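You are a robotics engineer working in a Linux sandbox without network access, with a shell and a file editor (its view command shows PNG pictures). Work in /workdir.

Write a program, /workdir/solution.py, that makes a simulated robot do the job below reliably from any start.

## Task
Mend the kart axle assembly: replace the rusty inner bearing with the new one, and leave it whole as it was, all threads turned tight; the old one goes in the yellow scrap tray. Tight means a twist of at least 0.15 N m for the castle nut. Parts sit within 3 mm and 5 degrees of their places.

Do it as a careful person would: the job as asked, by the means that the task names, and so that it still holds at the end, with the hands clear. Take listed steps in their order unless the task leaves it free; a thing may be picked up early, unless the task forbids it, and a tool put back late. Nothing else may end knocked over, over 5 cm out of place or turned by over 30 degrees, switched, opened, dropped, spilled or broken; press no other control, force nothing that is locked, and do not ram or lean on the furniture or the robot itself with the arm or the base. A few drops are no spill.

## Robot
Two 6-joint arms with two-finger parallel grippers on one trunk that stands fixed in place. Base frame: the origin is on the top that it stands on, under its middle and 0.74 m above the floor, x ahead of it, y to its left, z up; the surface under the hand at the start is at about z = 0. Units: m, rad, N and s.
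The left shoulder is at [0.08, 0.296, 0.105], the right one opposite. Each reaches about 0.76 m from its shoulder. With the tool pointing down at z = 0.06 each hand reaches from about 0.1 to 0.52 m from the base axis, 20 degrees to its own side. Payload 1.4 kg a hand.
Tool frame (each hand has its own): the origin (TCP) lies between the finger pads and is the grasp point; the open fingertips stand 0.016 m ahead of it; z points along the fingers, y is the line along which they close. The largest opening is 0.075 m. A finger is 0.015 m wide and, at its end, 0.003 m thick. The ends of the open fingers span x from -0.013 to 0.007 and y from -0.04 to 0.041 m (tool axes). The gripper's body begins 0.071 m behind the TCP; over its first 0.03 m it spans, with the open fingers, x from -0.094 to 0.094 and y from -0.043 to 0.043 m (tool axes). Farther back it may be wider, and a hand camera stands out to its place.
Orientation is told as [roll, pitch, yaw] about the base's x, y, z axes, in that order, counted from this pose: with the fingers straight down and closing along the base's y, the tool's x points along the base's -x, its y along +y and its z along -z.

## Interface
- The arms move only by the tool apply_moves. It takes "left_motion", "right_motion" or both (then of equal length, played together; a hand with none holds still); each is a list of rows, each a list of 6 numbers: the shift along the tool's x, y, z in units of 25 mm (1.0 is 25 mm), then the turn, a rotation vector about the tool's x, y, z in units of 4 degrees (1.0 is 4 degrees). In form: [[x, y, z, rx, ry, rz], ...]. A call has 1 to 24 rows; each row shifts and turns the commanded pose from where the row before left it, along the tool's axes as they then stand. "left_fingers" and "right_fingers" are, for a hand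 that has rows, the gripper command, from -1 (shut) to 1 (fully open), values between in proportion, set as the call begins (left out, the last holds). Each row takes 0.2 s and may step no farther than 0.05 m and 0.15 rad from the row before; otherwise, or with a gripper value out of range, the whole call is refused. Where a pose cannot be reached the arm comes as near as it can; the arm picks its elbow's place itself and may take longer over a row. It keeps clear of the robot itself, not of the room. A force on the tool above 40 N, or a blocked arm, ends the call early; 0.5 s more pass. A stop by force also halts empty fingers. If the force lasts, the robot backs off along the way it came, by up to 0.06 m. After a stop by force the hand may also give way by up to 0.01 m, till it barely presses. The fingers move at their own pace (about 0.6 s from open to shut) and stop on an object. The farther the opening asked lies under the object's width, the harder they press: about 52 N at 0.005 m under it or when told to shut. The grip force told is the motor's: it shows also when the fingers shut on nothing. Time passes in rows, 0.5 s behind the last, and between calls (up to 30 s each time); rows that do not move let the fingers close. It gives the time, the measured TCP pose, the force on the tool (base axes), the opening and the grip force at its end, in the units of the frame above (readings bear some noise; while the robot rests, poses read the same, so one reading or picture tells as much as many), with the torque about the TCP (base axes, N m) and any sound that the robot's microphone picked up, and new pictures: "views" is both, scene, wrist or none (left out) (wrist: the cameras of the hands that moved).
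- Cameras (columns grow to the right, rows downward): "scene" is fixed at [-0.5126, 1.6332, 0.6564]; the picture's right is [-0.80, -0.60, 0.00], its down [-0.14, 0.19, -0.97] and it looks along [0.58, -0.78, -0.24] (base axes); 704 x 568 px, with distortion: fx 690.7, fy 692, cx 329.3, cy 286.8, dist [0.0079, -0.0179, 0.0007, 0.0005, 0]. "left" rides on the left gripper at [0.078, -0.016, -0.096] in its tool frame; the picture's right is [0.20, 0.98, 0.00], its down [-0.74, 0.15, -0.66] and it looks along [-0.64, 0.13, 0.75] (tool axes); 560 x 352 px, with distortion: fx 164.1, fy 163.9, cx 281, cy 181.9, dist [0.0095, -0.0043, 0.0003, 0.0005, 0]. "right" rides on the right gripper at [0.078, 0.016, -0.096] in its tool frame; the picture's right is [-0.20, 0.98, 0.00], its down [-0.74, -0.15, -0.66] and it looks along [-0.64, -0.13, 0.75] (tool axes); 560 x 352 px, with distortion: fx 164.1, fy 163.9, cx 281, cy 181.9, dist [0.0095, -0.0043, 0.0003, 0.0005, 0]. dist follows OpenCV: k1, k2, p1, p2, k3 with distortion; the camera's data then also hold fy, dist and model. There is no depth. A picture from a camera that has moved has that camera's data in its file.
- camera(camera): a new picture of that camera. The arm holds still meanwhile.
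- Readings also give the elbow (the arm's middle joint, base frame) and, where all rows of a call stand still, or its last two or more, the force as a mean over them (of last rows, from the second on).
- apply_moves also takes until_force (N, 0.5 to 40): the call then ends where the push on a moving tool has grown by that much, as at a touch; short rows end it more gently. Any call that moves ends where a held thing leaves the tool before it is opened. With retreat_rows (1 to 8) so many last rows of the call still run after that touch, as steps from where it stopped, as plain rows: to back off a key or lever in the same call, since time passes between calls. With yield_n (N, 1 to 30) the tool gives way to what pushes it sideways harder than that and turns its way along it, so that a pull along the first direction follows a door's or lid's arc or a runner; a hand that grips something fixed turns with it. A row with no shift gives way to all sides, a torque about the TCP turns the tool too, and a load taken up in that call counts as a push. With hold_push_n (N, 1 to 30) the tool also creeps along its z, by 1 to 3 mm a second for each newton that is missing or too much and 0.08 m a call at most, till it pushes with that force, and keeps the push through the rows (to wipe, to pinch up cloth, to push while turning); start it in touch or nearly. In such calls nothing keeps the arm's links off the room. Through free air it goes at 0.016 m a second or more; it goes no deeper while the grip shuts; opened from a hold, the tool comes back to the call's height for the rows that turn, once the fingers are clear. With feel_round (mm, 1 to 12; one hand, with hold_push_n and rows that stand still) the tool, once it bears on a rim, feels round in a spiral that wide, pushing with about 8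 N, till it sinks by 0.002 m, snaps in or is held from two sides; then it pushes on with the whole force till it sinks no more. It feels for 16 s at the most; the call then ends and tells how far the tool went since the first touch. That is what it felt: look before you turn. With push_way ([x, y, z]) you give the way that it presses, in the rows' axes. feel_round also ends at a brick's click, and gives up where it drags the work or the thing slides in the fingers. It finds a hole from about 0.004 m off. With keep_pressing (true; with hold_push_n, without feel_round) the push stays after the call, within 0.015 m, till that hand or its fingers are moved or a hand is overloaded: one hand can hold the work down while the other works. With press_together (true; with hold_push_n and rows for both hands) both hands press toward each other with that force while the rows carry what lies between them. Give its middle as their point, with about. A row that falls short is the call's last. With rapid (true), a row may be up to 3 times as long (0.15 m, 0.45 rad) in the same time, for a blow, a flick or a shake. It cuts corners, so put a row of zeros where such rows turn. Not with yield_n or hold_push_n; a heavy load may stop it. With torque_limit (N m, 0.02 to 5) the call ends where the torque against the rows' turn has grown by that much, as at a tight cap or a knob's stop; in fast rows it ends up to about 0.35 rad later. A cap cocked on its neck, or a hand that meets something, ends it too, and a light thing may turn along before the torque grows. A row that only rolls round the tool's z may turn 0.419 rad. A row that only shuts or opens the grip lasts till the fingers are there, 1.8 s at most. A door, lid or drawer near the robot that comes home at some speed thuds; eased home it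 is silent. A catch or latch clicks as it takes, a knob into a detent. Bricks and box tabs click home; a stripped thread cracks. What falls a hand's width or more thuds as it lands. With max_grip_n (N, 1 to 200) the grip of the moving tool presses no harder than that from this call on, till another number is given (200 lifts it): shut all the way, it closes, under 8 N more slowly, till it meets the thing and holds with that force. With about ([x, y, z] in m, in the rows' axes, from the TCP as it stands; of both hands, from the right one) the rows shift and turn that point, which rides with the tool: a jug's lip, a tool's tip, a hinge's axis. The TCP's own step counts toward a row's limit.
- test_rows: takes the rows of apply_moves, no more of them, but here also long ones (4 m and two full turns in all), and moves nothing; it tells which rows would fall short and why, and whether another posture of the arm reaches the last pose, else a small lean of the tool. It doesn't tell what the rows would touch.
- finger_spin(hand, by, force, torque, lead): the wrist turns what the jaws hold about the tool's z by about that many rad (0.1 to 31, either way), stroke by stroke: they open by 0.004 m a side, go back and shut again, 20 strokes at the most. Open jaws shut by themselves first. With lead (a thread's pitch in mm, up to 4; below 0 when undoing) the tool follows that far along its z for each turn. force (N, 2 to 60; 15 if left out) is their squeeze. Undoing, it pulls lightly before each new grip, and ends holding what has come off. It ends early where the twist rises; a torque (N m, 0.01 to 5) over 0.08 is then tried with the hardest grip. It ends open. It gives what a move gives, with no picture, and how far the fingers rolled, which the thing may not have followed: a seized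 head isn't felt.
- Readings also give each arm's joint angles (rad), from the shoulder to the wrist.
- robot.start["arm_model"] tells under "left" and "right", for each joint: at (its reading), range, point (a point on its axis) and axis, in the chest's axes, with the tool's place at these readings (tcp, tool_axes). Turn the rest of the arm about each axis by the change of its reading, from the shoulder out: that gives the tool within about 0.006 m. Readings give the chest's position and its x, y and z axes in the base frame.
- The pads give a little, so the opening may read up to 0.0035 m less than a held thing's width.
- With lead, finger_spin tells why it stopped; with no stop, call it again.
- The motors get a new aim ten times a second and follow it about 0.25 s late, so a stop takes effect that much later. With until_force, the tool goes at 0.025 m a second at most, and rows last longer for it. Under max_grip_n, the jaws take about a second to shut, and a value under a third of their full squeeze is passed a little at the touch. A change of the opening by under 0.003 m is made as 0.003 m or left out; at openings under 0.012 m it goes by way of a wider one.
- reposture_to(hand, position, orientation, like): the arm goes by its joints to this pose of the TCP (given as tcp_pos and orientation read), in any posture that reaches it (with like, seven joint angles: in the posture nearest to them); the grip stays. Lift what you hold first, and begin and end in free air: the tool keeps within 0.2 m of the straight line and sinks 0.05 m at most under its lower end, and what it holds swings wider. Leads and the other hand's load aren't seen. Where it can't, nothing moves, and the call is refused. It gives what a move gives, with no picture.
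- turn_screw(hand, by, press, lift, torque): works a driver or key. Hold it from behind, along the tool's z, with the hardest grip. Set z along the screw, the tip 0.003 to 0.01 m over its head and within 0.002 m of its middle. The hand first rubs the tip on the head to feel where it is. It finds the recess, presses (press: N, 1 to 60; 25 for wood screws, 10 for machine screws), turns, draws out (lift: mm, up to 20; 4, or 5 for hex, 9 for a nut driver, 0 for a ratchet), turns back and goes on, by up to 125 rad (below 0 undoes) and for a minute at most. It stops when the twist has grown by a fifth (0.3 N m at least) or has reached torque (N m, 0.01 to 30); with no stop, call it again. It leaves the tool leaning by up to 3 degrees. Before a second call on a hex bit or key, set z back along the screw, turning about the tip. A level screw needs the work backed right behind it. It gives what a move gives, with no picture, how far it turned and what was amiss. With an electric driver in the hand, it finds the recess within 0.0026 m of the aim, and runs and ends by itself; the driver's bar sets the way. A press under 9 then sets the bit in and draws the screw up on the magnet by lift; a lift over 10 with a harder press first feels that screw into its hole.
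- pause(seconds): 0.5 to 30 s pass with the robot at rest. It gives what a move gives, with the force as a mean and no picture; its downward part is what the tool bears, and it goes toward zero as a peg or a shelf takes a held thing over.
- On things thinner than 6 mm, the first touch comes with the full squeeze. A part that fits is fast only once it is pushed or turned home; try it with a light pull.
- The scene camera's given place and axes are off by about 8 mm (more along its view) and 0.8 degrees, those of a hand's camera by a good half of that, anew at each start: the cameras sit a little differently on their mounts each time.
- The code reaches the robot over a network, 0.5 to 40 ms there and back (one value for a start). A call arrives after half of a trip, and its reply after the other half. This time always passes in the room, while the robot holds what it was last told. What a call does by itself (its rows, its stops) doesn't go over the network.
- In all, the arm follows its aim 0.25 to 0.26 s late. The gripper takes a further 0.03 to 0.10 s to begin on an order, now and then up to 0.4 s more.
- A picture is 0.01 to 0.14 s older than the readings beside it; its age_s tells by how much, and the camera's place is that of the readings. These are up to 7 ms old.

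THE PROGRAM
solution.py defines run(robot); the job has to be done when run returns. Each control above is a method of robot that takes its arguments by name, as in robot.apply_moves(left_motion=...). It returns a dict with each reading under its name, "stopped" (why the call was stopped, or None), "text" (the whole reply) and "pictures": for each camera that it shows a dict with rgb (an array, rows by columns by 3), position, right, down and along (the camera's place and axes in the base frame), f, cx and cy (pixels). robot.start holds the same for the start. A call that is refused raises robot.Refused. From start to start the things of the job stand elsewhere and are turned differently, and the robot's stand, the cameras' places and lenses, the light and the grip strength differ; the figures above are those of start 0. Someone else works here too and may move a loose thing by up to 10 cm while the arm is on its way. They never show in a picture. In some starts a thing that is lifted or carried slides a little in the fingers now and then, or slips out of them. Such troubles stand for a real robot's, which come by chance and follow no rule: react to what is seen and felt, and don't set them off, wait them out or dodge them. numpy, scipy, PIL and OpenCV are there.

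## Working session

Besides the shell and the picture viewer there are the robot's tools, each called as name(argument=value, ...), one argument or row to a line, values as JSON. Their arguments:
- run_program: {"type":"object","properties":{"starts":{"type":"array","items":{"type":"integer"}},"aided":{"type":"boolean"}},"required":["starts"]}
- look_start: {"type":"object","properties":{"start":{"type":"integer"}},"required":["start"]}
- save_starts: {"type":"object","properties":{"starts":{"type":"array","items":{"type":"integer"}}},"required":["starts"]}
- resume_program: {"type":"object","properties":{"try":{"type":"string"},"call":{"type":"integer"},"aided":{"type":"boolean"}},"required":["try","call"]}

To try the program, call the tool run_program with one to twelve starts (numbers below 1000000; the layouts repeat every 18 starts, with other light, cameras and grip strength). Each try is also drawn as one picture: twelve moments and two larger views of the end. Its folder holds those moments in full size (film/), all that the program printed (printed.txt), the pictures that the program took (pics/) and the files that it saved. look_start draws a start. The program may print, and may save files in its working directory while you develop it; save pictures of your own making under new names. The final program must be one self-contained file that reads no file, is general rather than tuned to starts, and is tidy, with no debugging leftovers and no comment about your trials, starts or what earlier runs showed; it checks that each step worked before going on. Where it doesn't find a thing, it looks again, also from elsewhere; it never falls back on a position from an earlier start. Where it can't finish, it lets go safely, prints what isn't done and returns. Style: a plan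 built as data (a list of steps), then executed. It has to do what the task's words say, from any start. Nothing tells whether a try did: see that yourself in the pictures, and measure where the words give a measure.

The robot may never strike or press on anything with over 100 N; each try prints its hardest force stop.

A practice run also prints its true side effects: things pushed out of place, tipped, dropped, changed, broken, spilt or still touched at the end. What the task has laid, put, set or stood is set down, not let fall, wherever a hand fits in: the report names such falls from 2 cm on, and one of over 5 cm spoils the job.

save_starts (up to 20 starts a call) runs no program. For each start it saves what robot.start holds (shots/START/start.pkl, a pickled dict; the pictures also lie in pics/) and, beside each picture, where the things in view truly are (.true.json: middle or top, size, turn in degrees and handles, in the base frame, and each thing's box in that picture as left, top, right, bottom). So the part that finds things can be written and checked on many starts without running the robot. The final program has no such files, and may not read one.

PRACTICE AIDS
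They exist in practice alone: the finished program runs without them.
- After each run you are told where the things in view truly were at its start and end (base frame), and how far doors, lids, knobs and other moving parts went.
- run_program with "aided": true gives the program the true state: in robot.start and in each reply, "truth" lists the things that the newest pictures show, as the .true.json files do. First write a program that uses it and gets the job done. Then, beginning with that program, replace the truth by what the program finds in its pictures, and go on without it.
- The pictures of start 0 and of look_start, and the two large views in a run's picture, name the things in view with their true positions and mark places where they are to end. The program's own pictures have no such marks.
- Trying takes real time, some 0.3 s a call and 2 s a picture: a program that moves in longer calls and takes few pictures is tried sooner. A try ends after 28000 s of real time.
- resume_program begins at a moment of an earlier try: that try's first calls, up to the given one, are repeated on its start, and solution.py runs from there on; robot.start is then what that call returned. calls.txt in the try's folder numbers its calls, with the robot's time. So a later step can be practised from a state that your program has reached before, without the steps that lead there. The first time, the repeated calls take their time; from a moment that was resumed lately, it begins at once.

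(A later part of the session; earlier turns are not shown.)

View /workdir/tmp/ends.png

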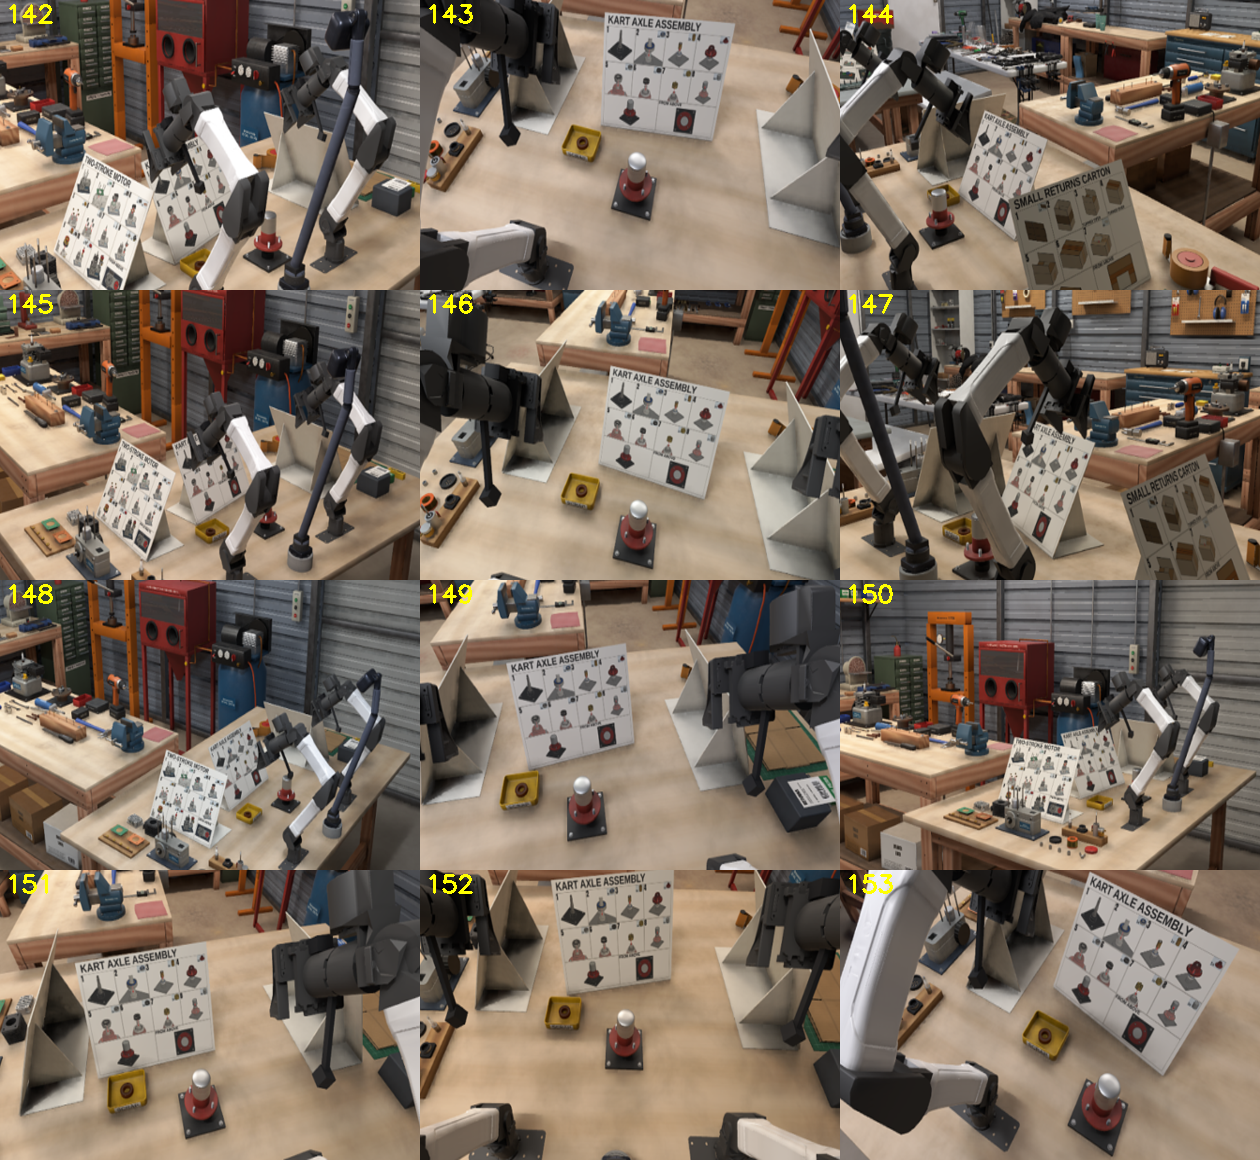

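```bash
cd /workdir && md5sum solution.py dev/final_d.py && for s in 146 147 148; do echo == $s; ls runs/051_start$s; ls runs/051_start$s/pics | grep png | tr '\n' ' '; echo; done; echo == 145; ls runs/051_start145/pics | grep png | tr '\n' ' '
```

```text
616305e12ec7cc0e0240e3dd4b66e0f0  solution.py
616305e12ec7cc0e0240e3dd4b66e0f0  dev/final_d.py
== 146
calls.txt
film
film.png
pics
printed.txt
solution.py
000_left.png 000_right.png 000_scene.png 007_right.png 010_left.png 017_left.png 019_left.png 022_left.png 024_left.png 026_left.png 029_left.png 031_left.png 034_left.png 036_left.png 038_left.png 042_left.png 074_left.png 077_left.png 215_left.png 218_left.png 242_left.png 244_left.png 270_left.png 273_left.png 303_left.png 305_left.png 333_left.png 336_left.png 350_left.png 363_left.png 370_right.png 372_right.png 374_right.png 376_right.png 378_right.png 380_right.png 382_right.png 384_right.png 386_right.png 388_right.png 392_right.png 436_right.png 443_left.png 480_left.png 483_left.png 511_left.png 514_left.png 566_left.png 568_left.png 571_left.png 600_left.png 603_left.png 641_left.png 644_left.png 695_left.png 698_left.png 848_left.png 851_left.png 892_left.png 
== 147
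calls.txt
film
film.png
pics
printed.txt
solution.py
000_left.png 000_right.png 000_scene.png 007_right.png 010_left.png 017_right.png 020_right.png 022_right.png 024_right.png 026_right.png 029_right.png 032_right.png 034_right.png 037_right.png 039_right.png 043_right.png 069_right.png 072_right.png 198_right.png 200_right.png 224_right.png 226_right.png 252_right.png 254_right.png 279_right.png 282_right.png 306_right.png 309_right.png 324_right.png 337_right.png 340_right.png 388_right.png 391_right.png 429_right.png 432_right.png 449_right.png 452_right.png 466_right.png 469_right.png 512_right.png 514_right.png 527_right.png 547_right.png 550_right.png 586_right.png 589_right.png 623_right.png 626_right.png 666_right.png 670_right.png 818_right.png 821_right.png 858_right.png 
== 148
calls.txt
film
film.png
pics
printed.txt
solution.py
000_left.png 000_right.png 000_scene.png 007_right.png 010_left.png 017_right.png 019_right.png 022_right.png 024_right.png 026_right.png 029_right.png 031_right.png 034_right.png 036_right.png 039_right.png 043_right.png 070_right.png 073_right.png 302_right.png 304_right.png 333_right.png 335_right.png 359_right.png 361_right.png 393_right.png 396_right.png 423_right.png 426_right.png 442_right.png 454_right.png 458_right.png 504_right.png 507_right.png 543_right.png 546_right.png 585_right.png 587_right.png 606_right.png 609_right.png 644_right.png 647_right.png 679_right.png 682_right.png 956_right.png 959_right.png 962_right.png 995_right.png 
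== 145
000_left.png 000_right.png 000_scene.png 007_right.png 009_left.png 016_right.png 018_right.png 021_right.png 023_right.png 025_right.png 028_right.png 030_right.png 033_right.png 035_right.png 038_right.png 042_right.png 075_right.png 078_right.png 204_right.png 206_right.png 236_right.png 238_right.png 260_right.png 262_right.png 288_right.png 290_right.png 313_right.png 316_right.png 331_right.png 344_right.png 347_right.png 385_right.png 389_right.png 427_right.png 430_right.png 471_right.png 473_right.png 477_right.png 502_right.png 506_right.png 535_right.png 538_right.png 673_right.png 676_right.png 712_right.png 
```

```bash
cd /workdir && cat > tmp/sheet.py <<'E'
import cv2,glob,sys,os,numpy as np
def sheet(s,lo,hi,out):
    fs=[f for f in sorted(glob.glob(f'runs/051_start{s}/pics/*.png')) if lo<=int(os.path.basename(f)[:3])<=hi]
    T=[]
    for f in fs:
        im=cv2.imread(f); im=cv2.resize(im,(448,282))
        cv2.putText(im,os.path.basename(f)[:-4],(4,18),0,0.6,(0,0,255),2); T.append(im)
    while len(T)%4: T.append(np.zeros_like(T[0]))
    cv2.imwrite(out,np.vstack([np.hstack(T[i:i+4]) for i in range(0,len(T),4)]))
sheet(146,443,700,'tmp/s146.png'); sheet(147,337,672,'tmp/s147.png'); sheet(148,458,999,'tmp/s148.png')
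E
python3 tmp/sheet.py; head -c 600 runs/051_start147/calls.txt
```

```text
1 1.2 s apply_moves
2 2.7 s apply_moves
3 3.9 s apply_moves
4 5.4 s apply_moves
5 8.3 s apply_moves
6 8.3 s camera
7 11.3 s apply_moves
8 11.4 s camera
9 12.6 s apply_moves
10 17.0 s apply_moves
11 18.2 s apply_moves
12 20.4 s apply_moves
13 21.1 s apply_moves
14 21.2 s camera
15 22.3 s apply_moves
16 22.3 s camera
17 23.3 s apply_moves
18 23.3 s camera
19 24.3 s apply_moves
20 24.5 s camera
21 26.5 s apply_moves
22 26.5 s camera
23 29.7 s apply_moves
24 29.8 s camera
25 34.9 s apply_moves
26 34.9 s camera
27 37.6 s apply_moves
28 37.6 s camera
29 41.1 s apply_moves
30 41.1 s camera
31 43.1 s 
```

View /workdir/tmp/s146.png

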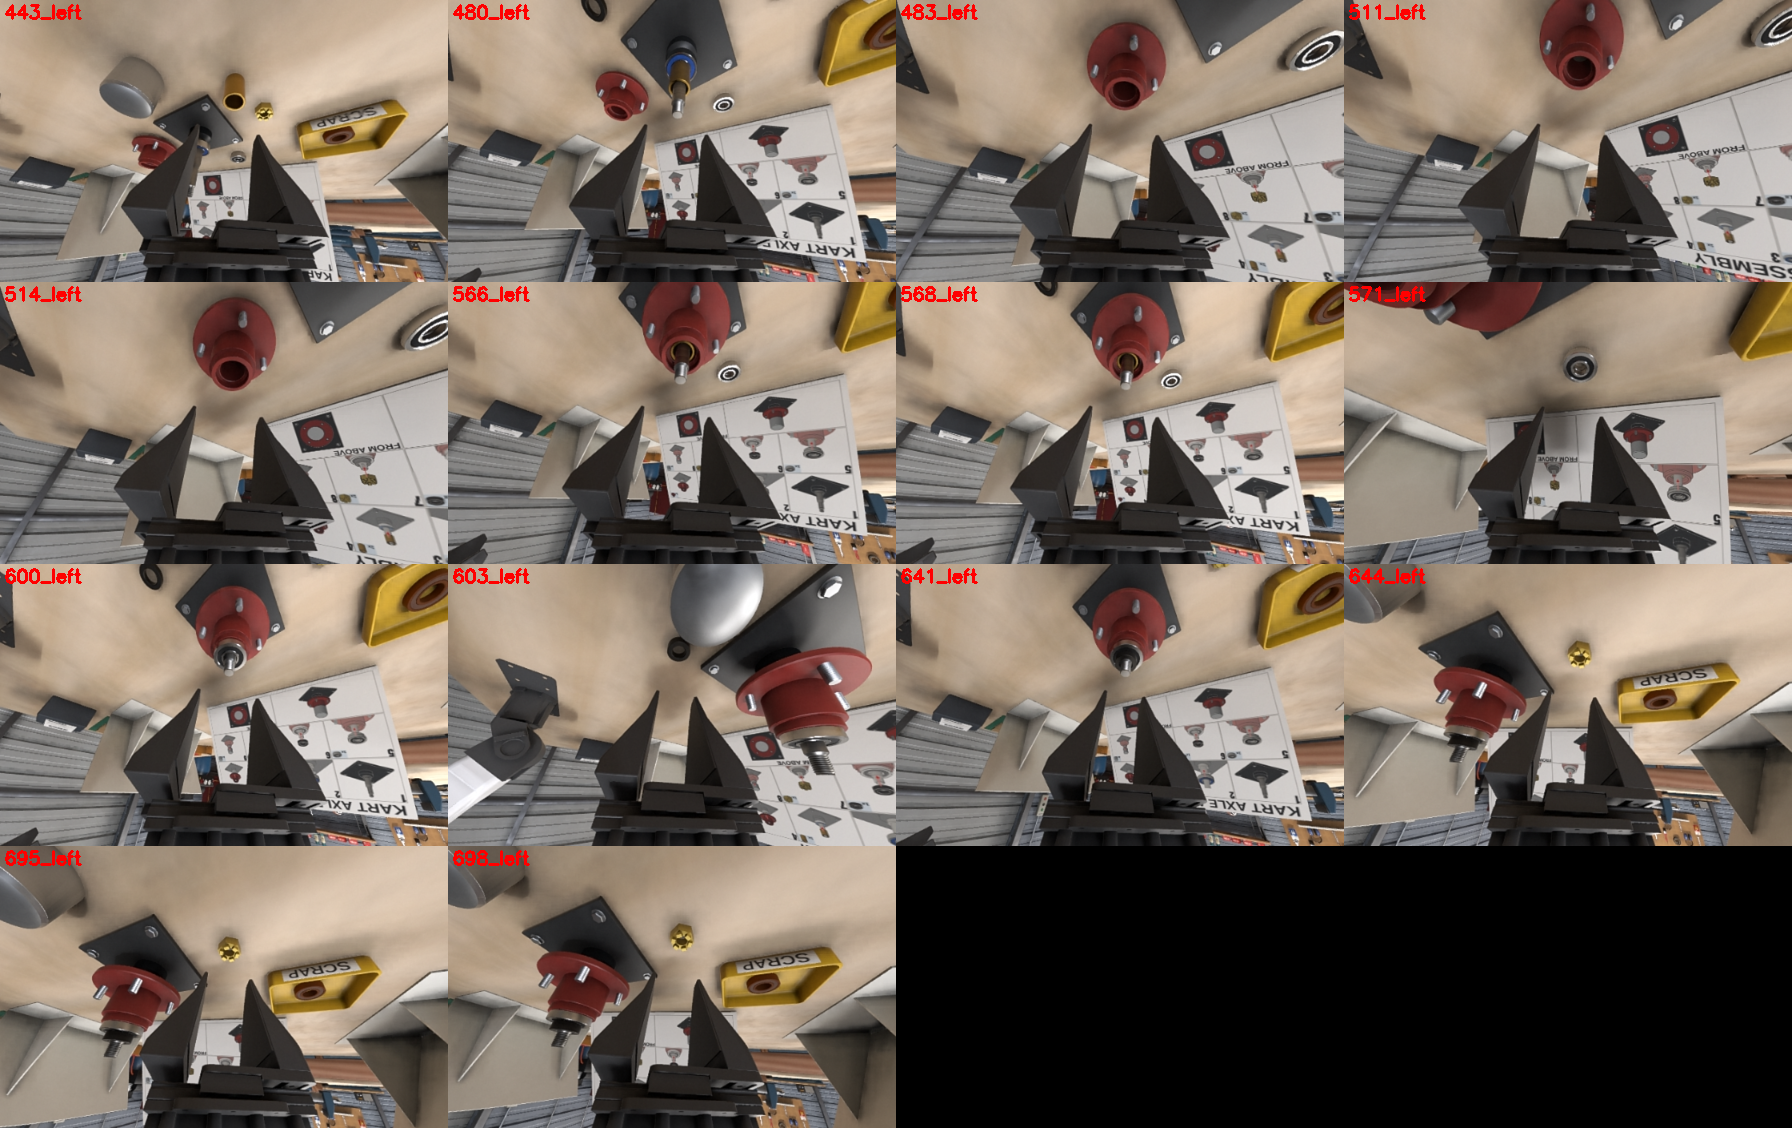

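View /workdir/tmp/s147.png

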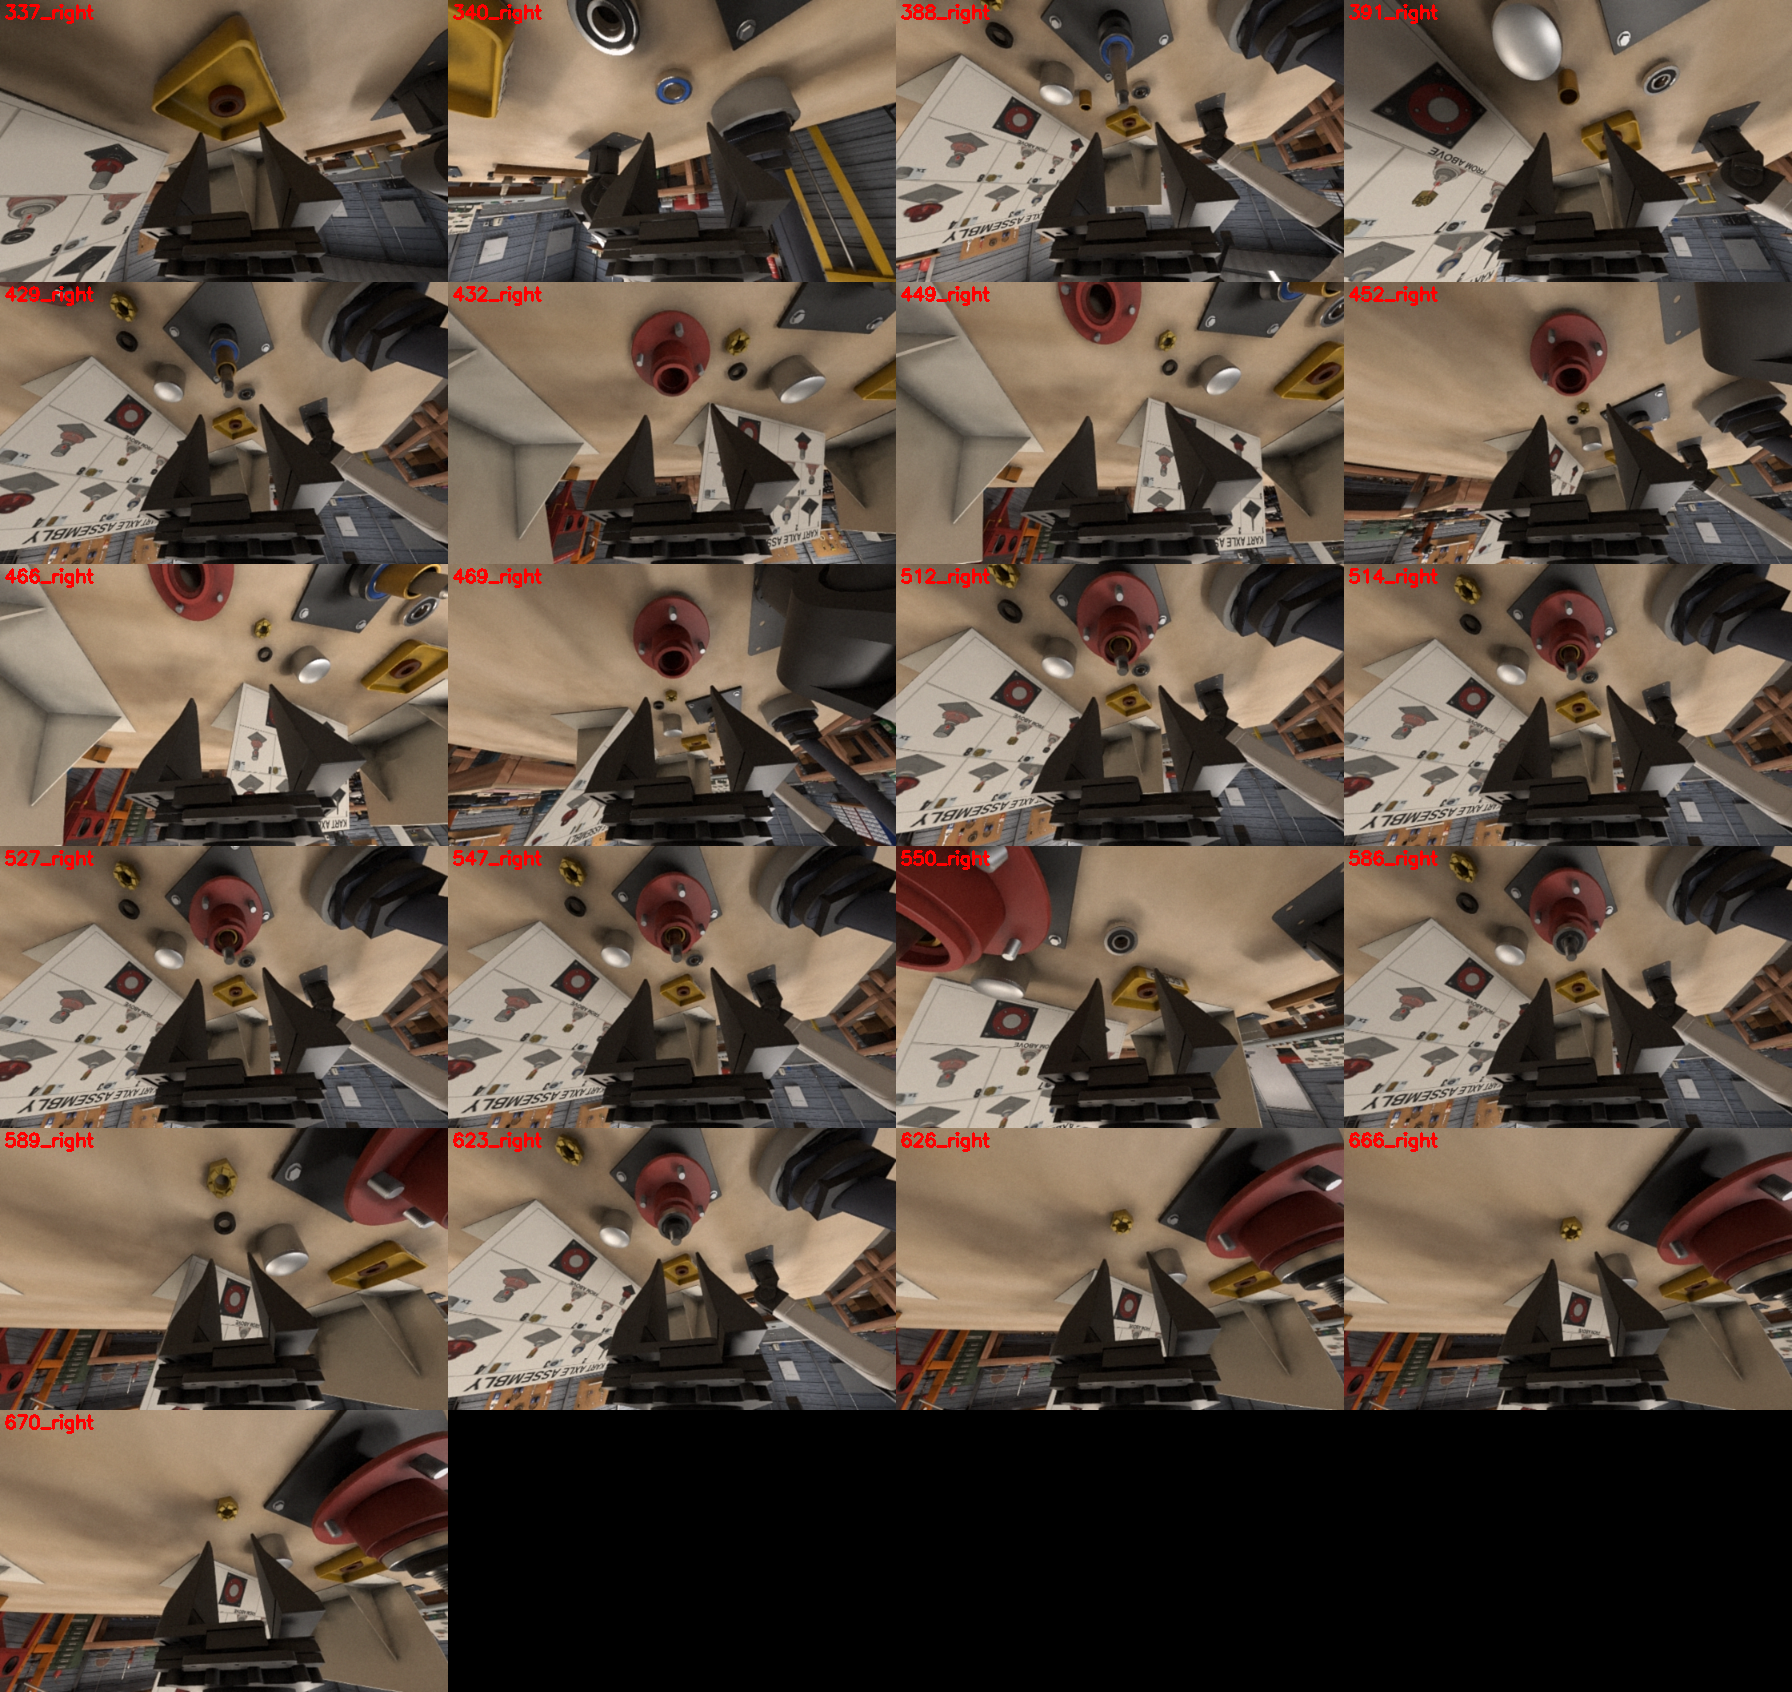

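View /workdir/tmp/s148.png

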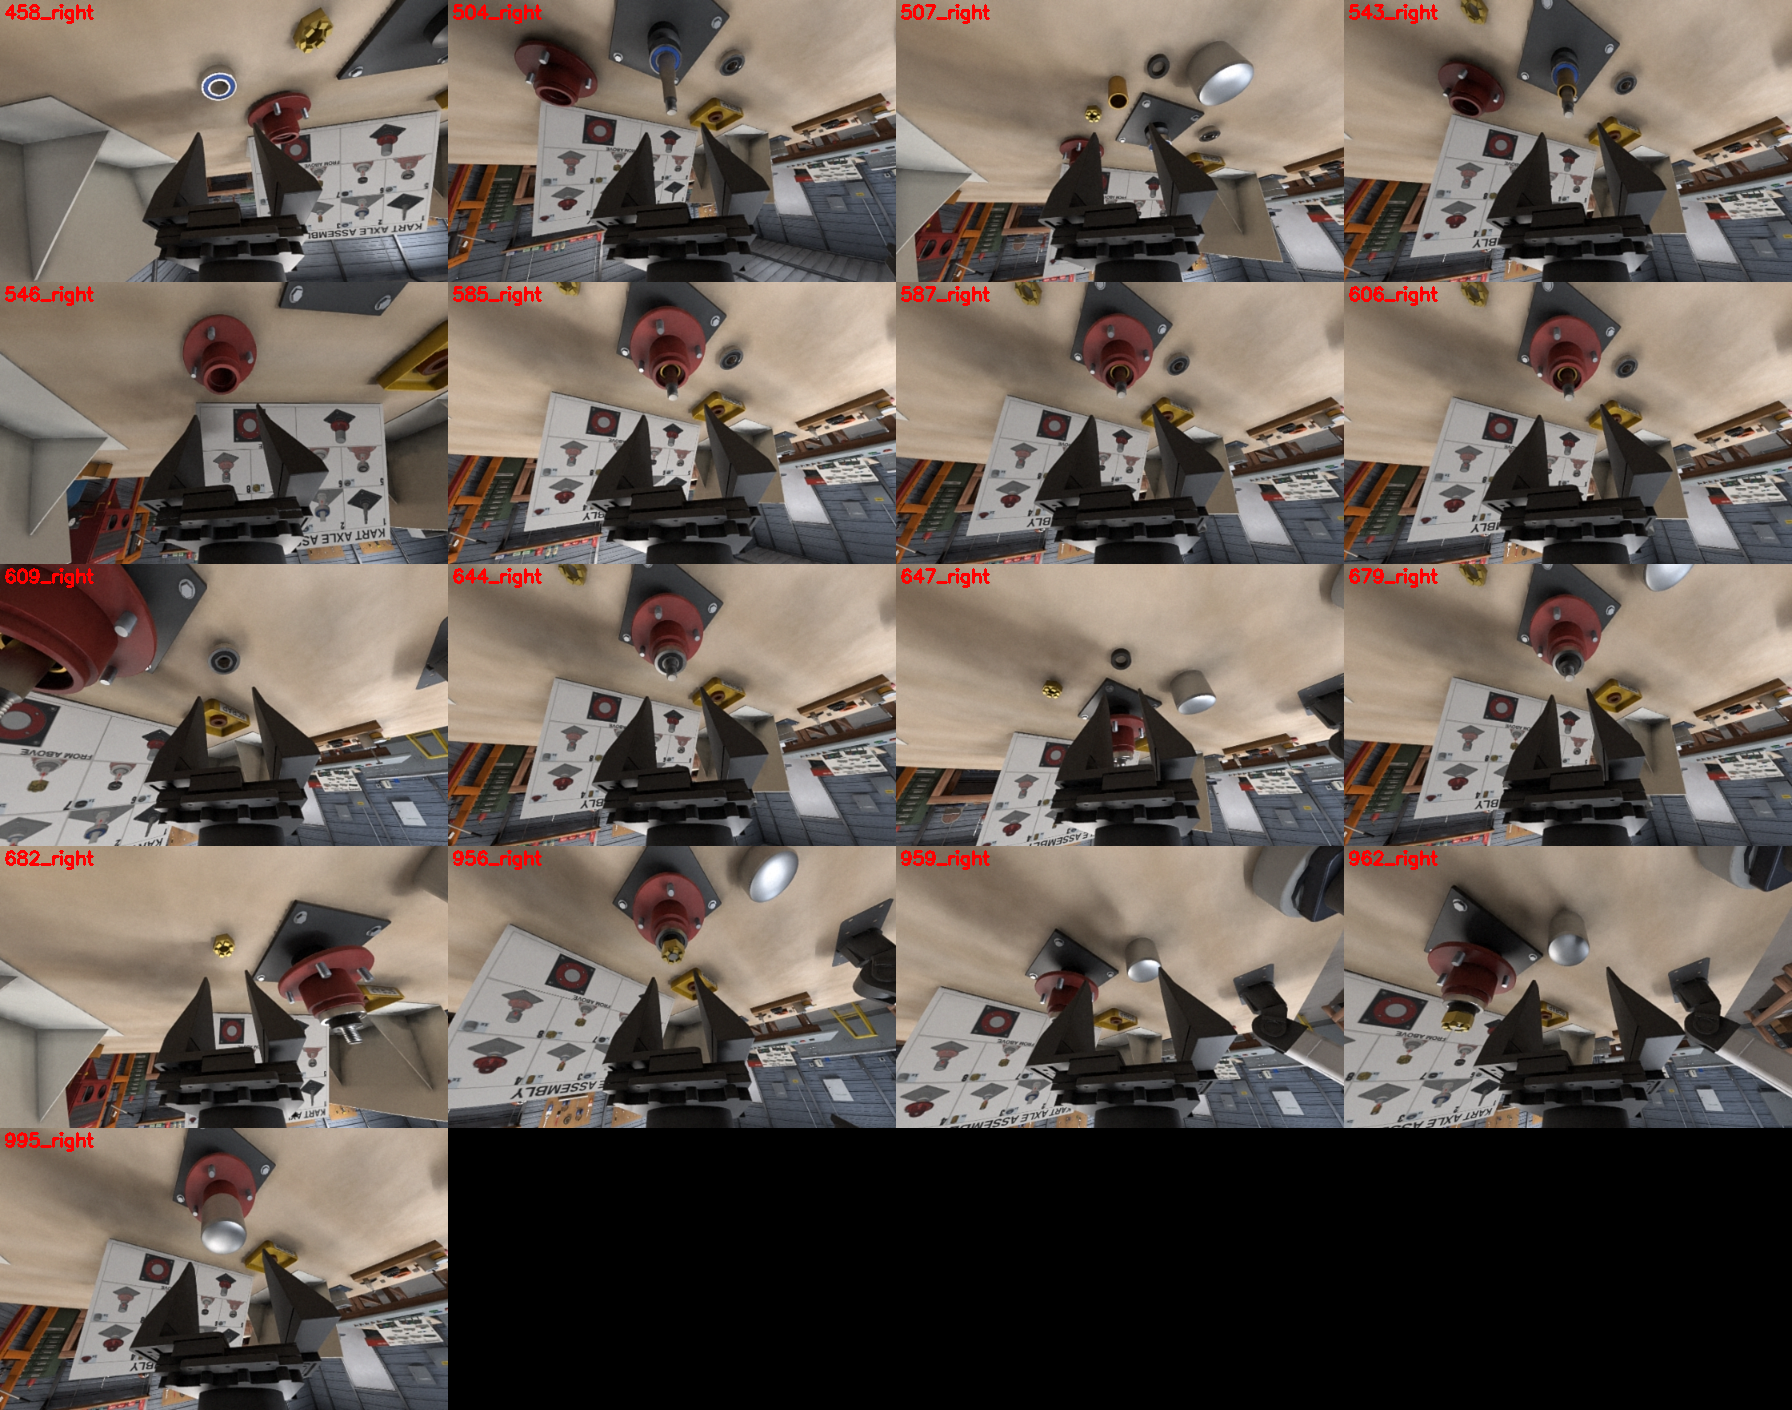

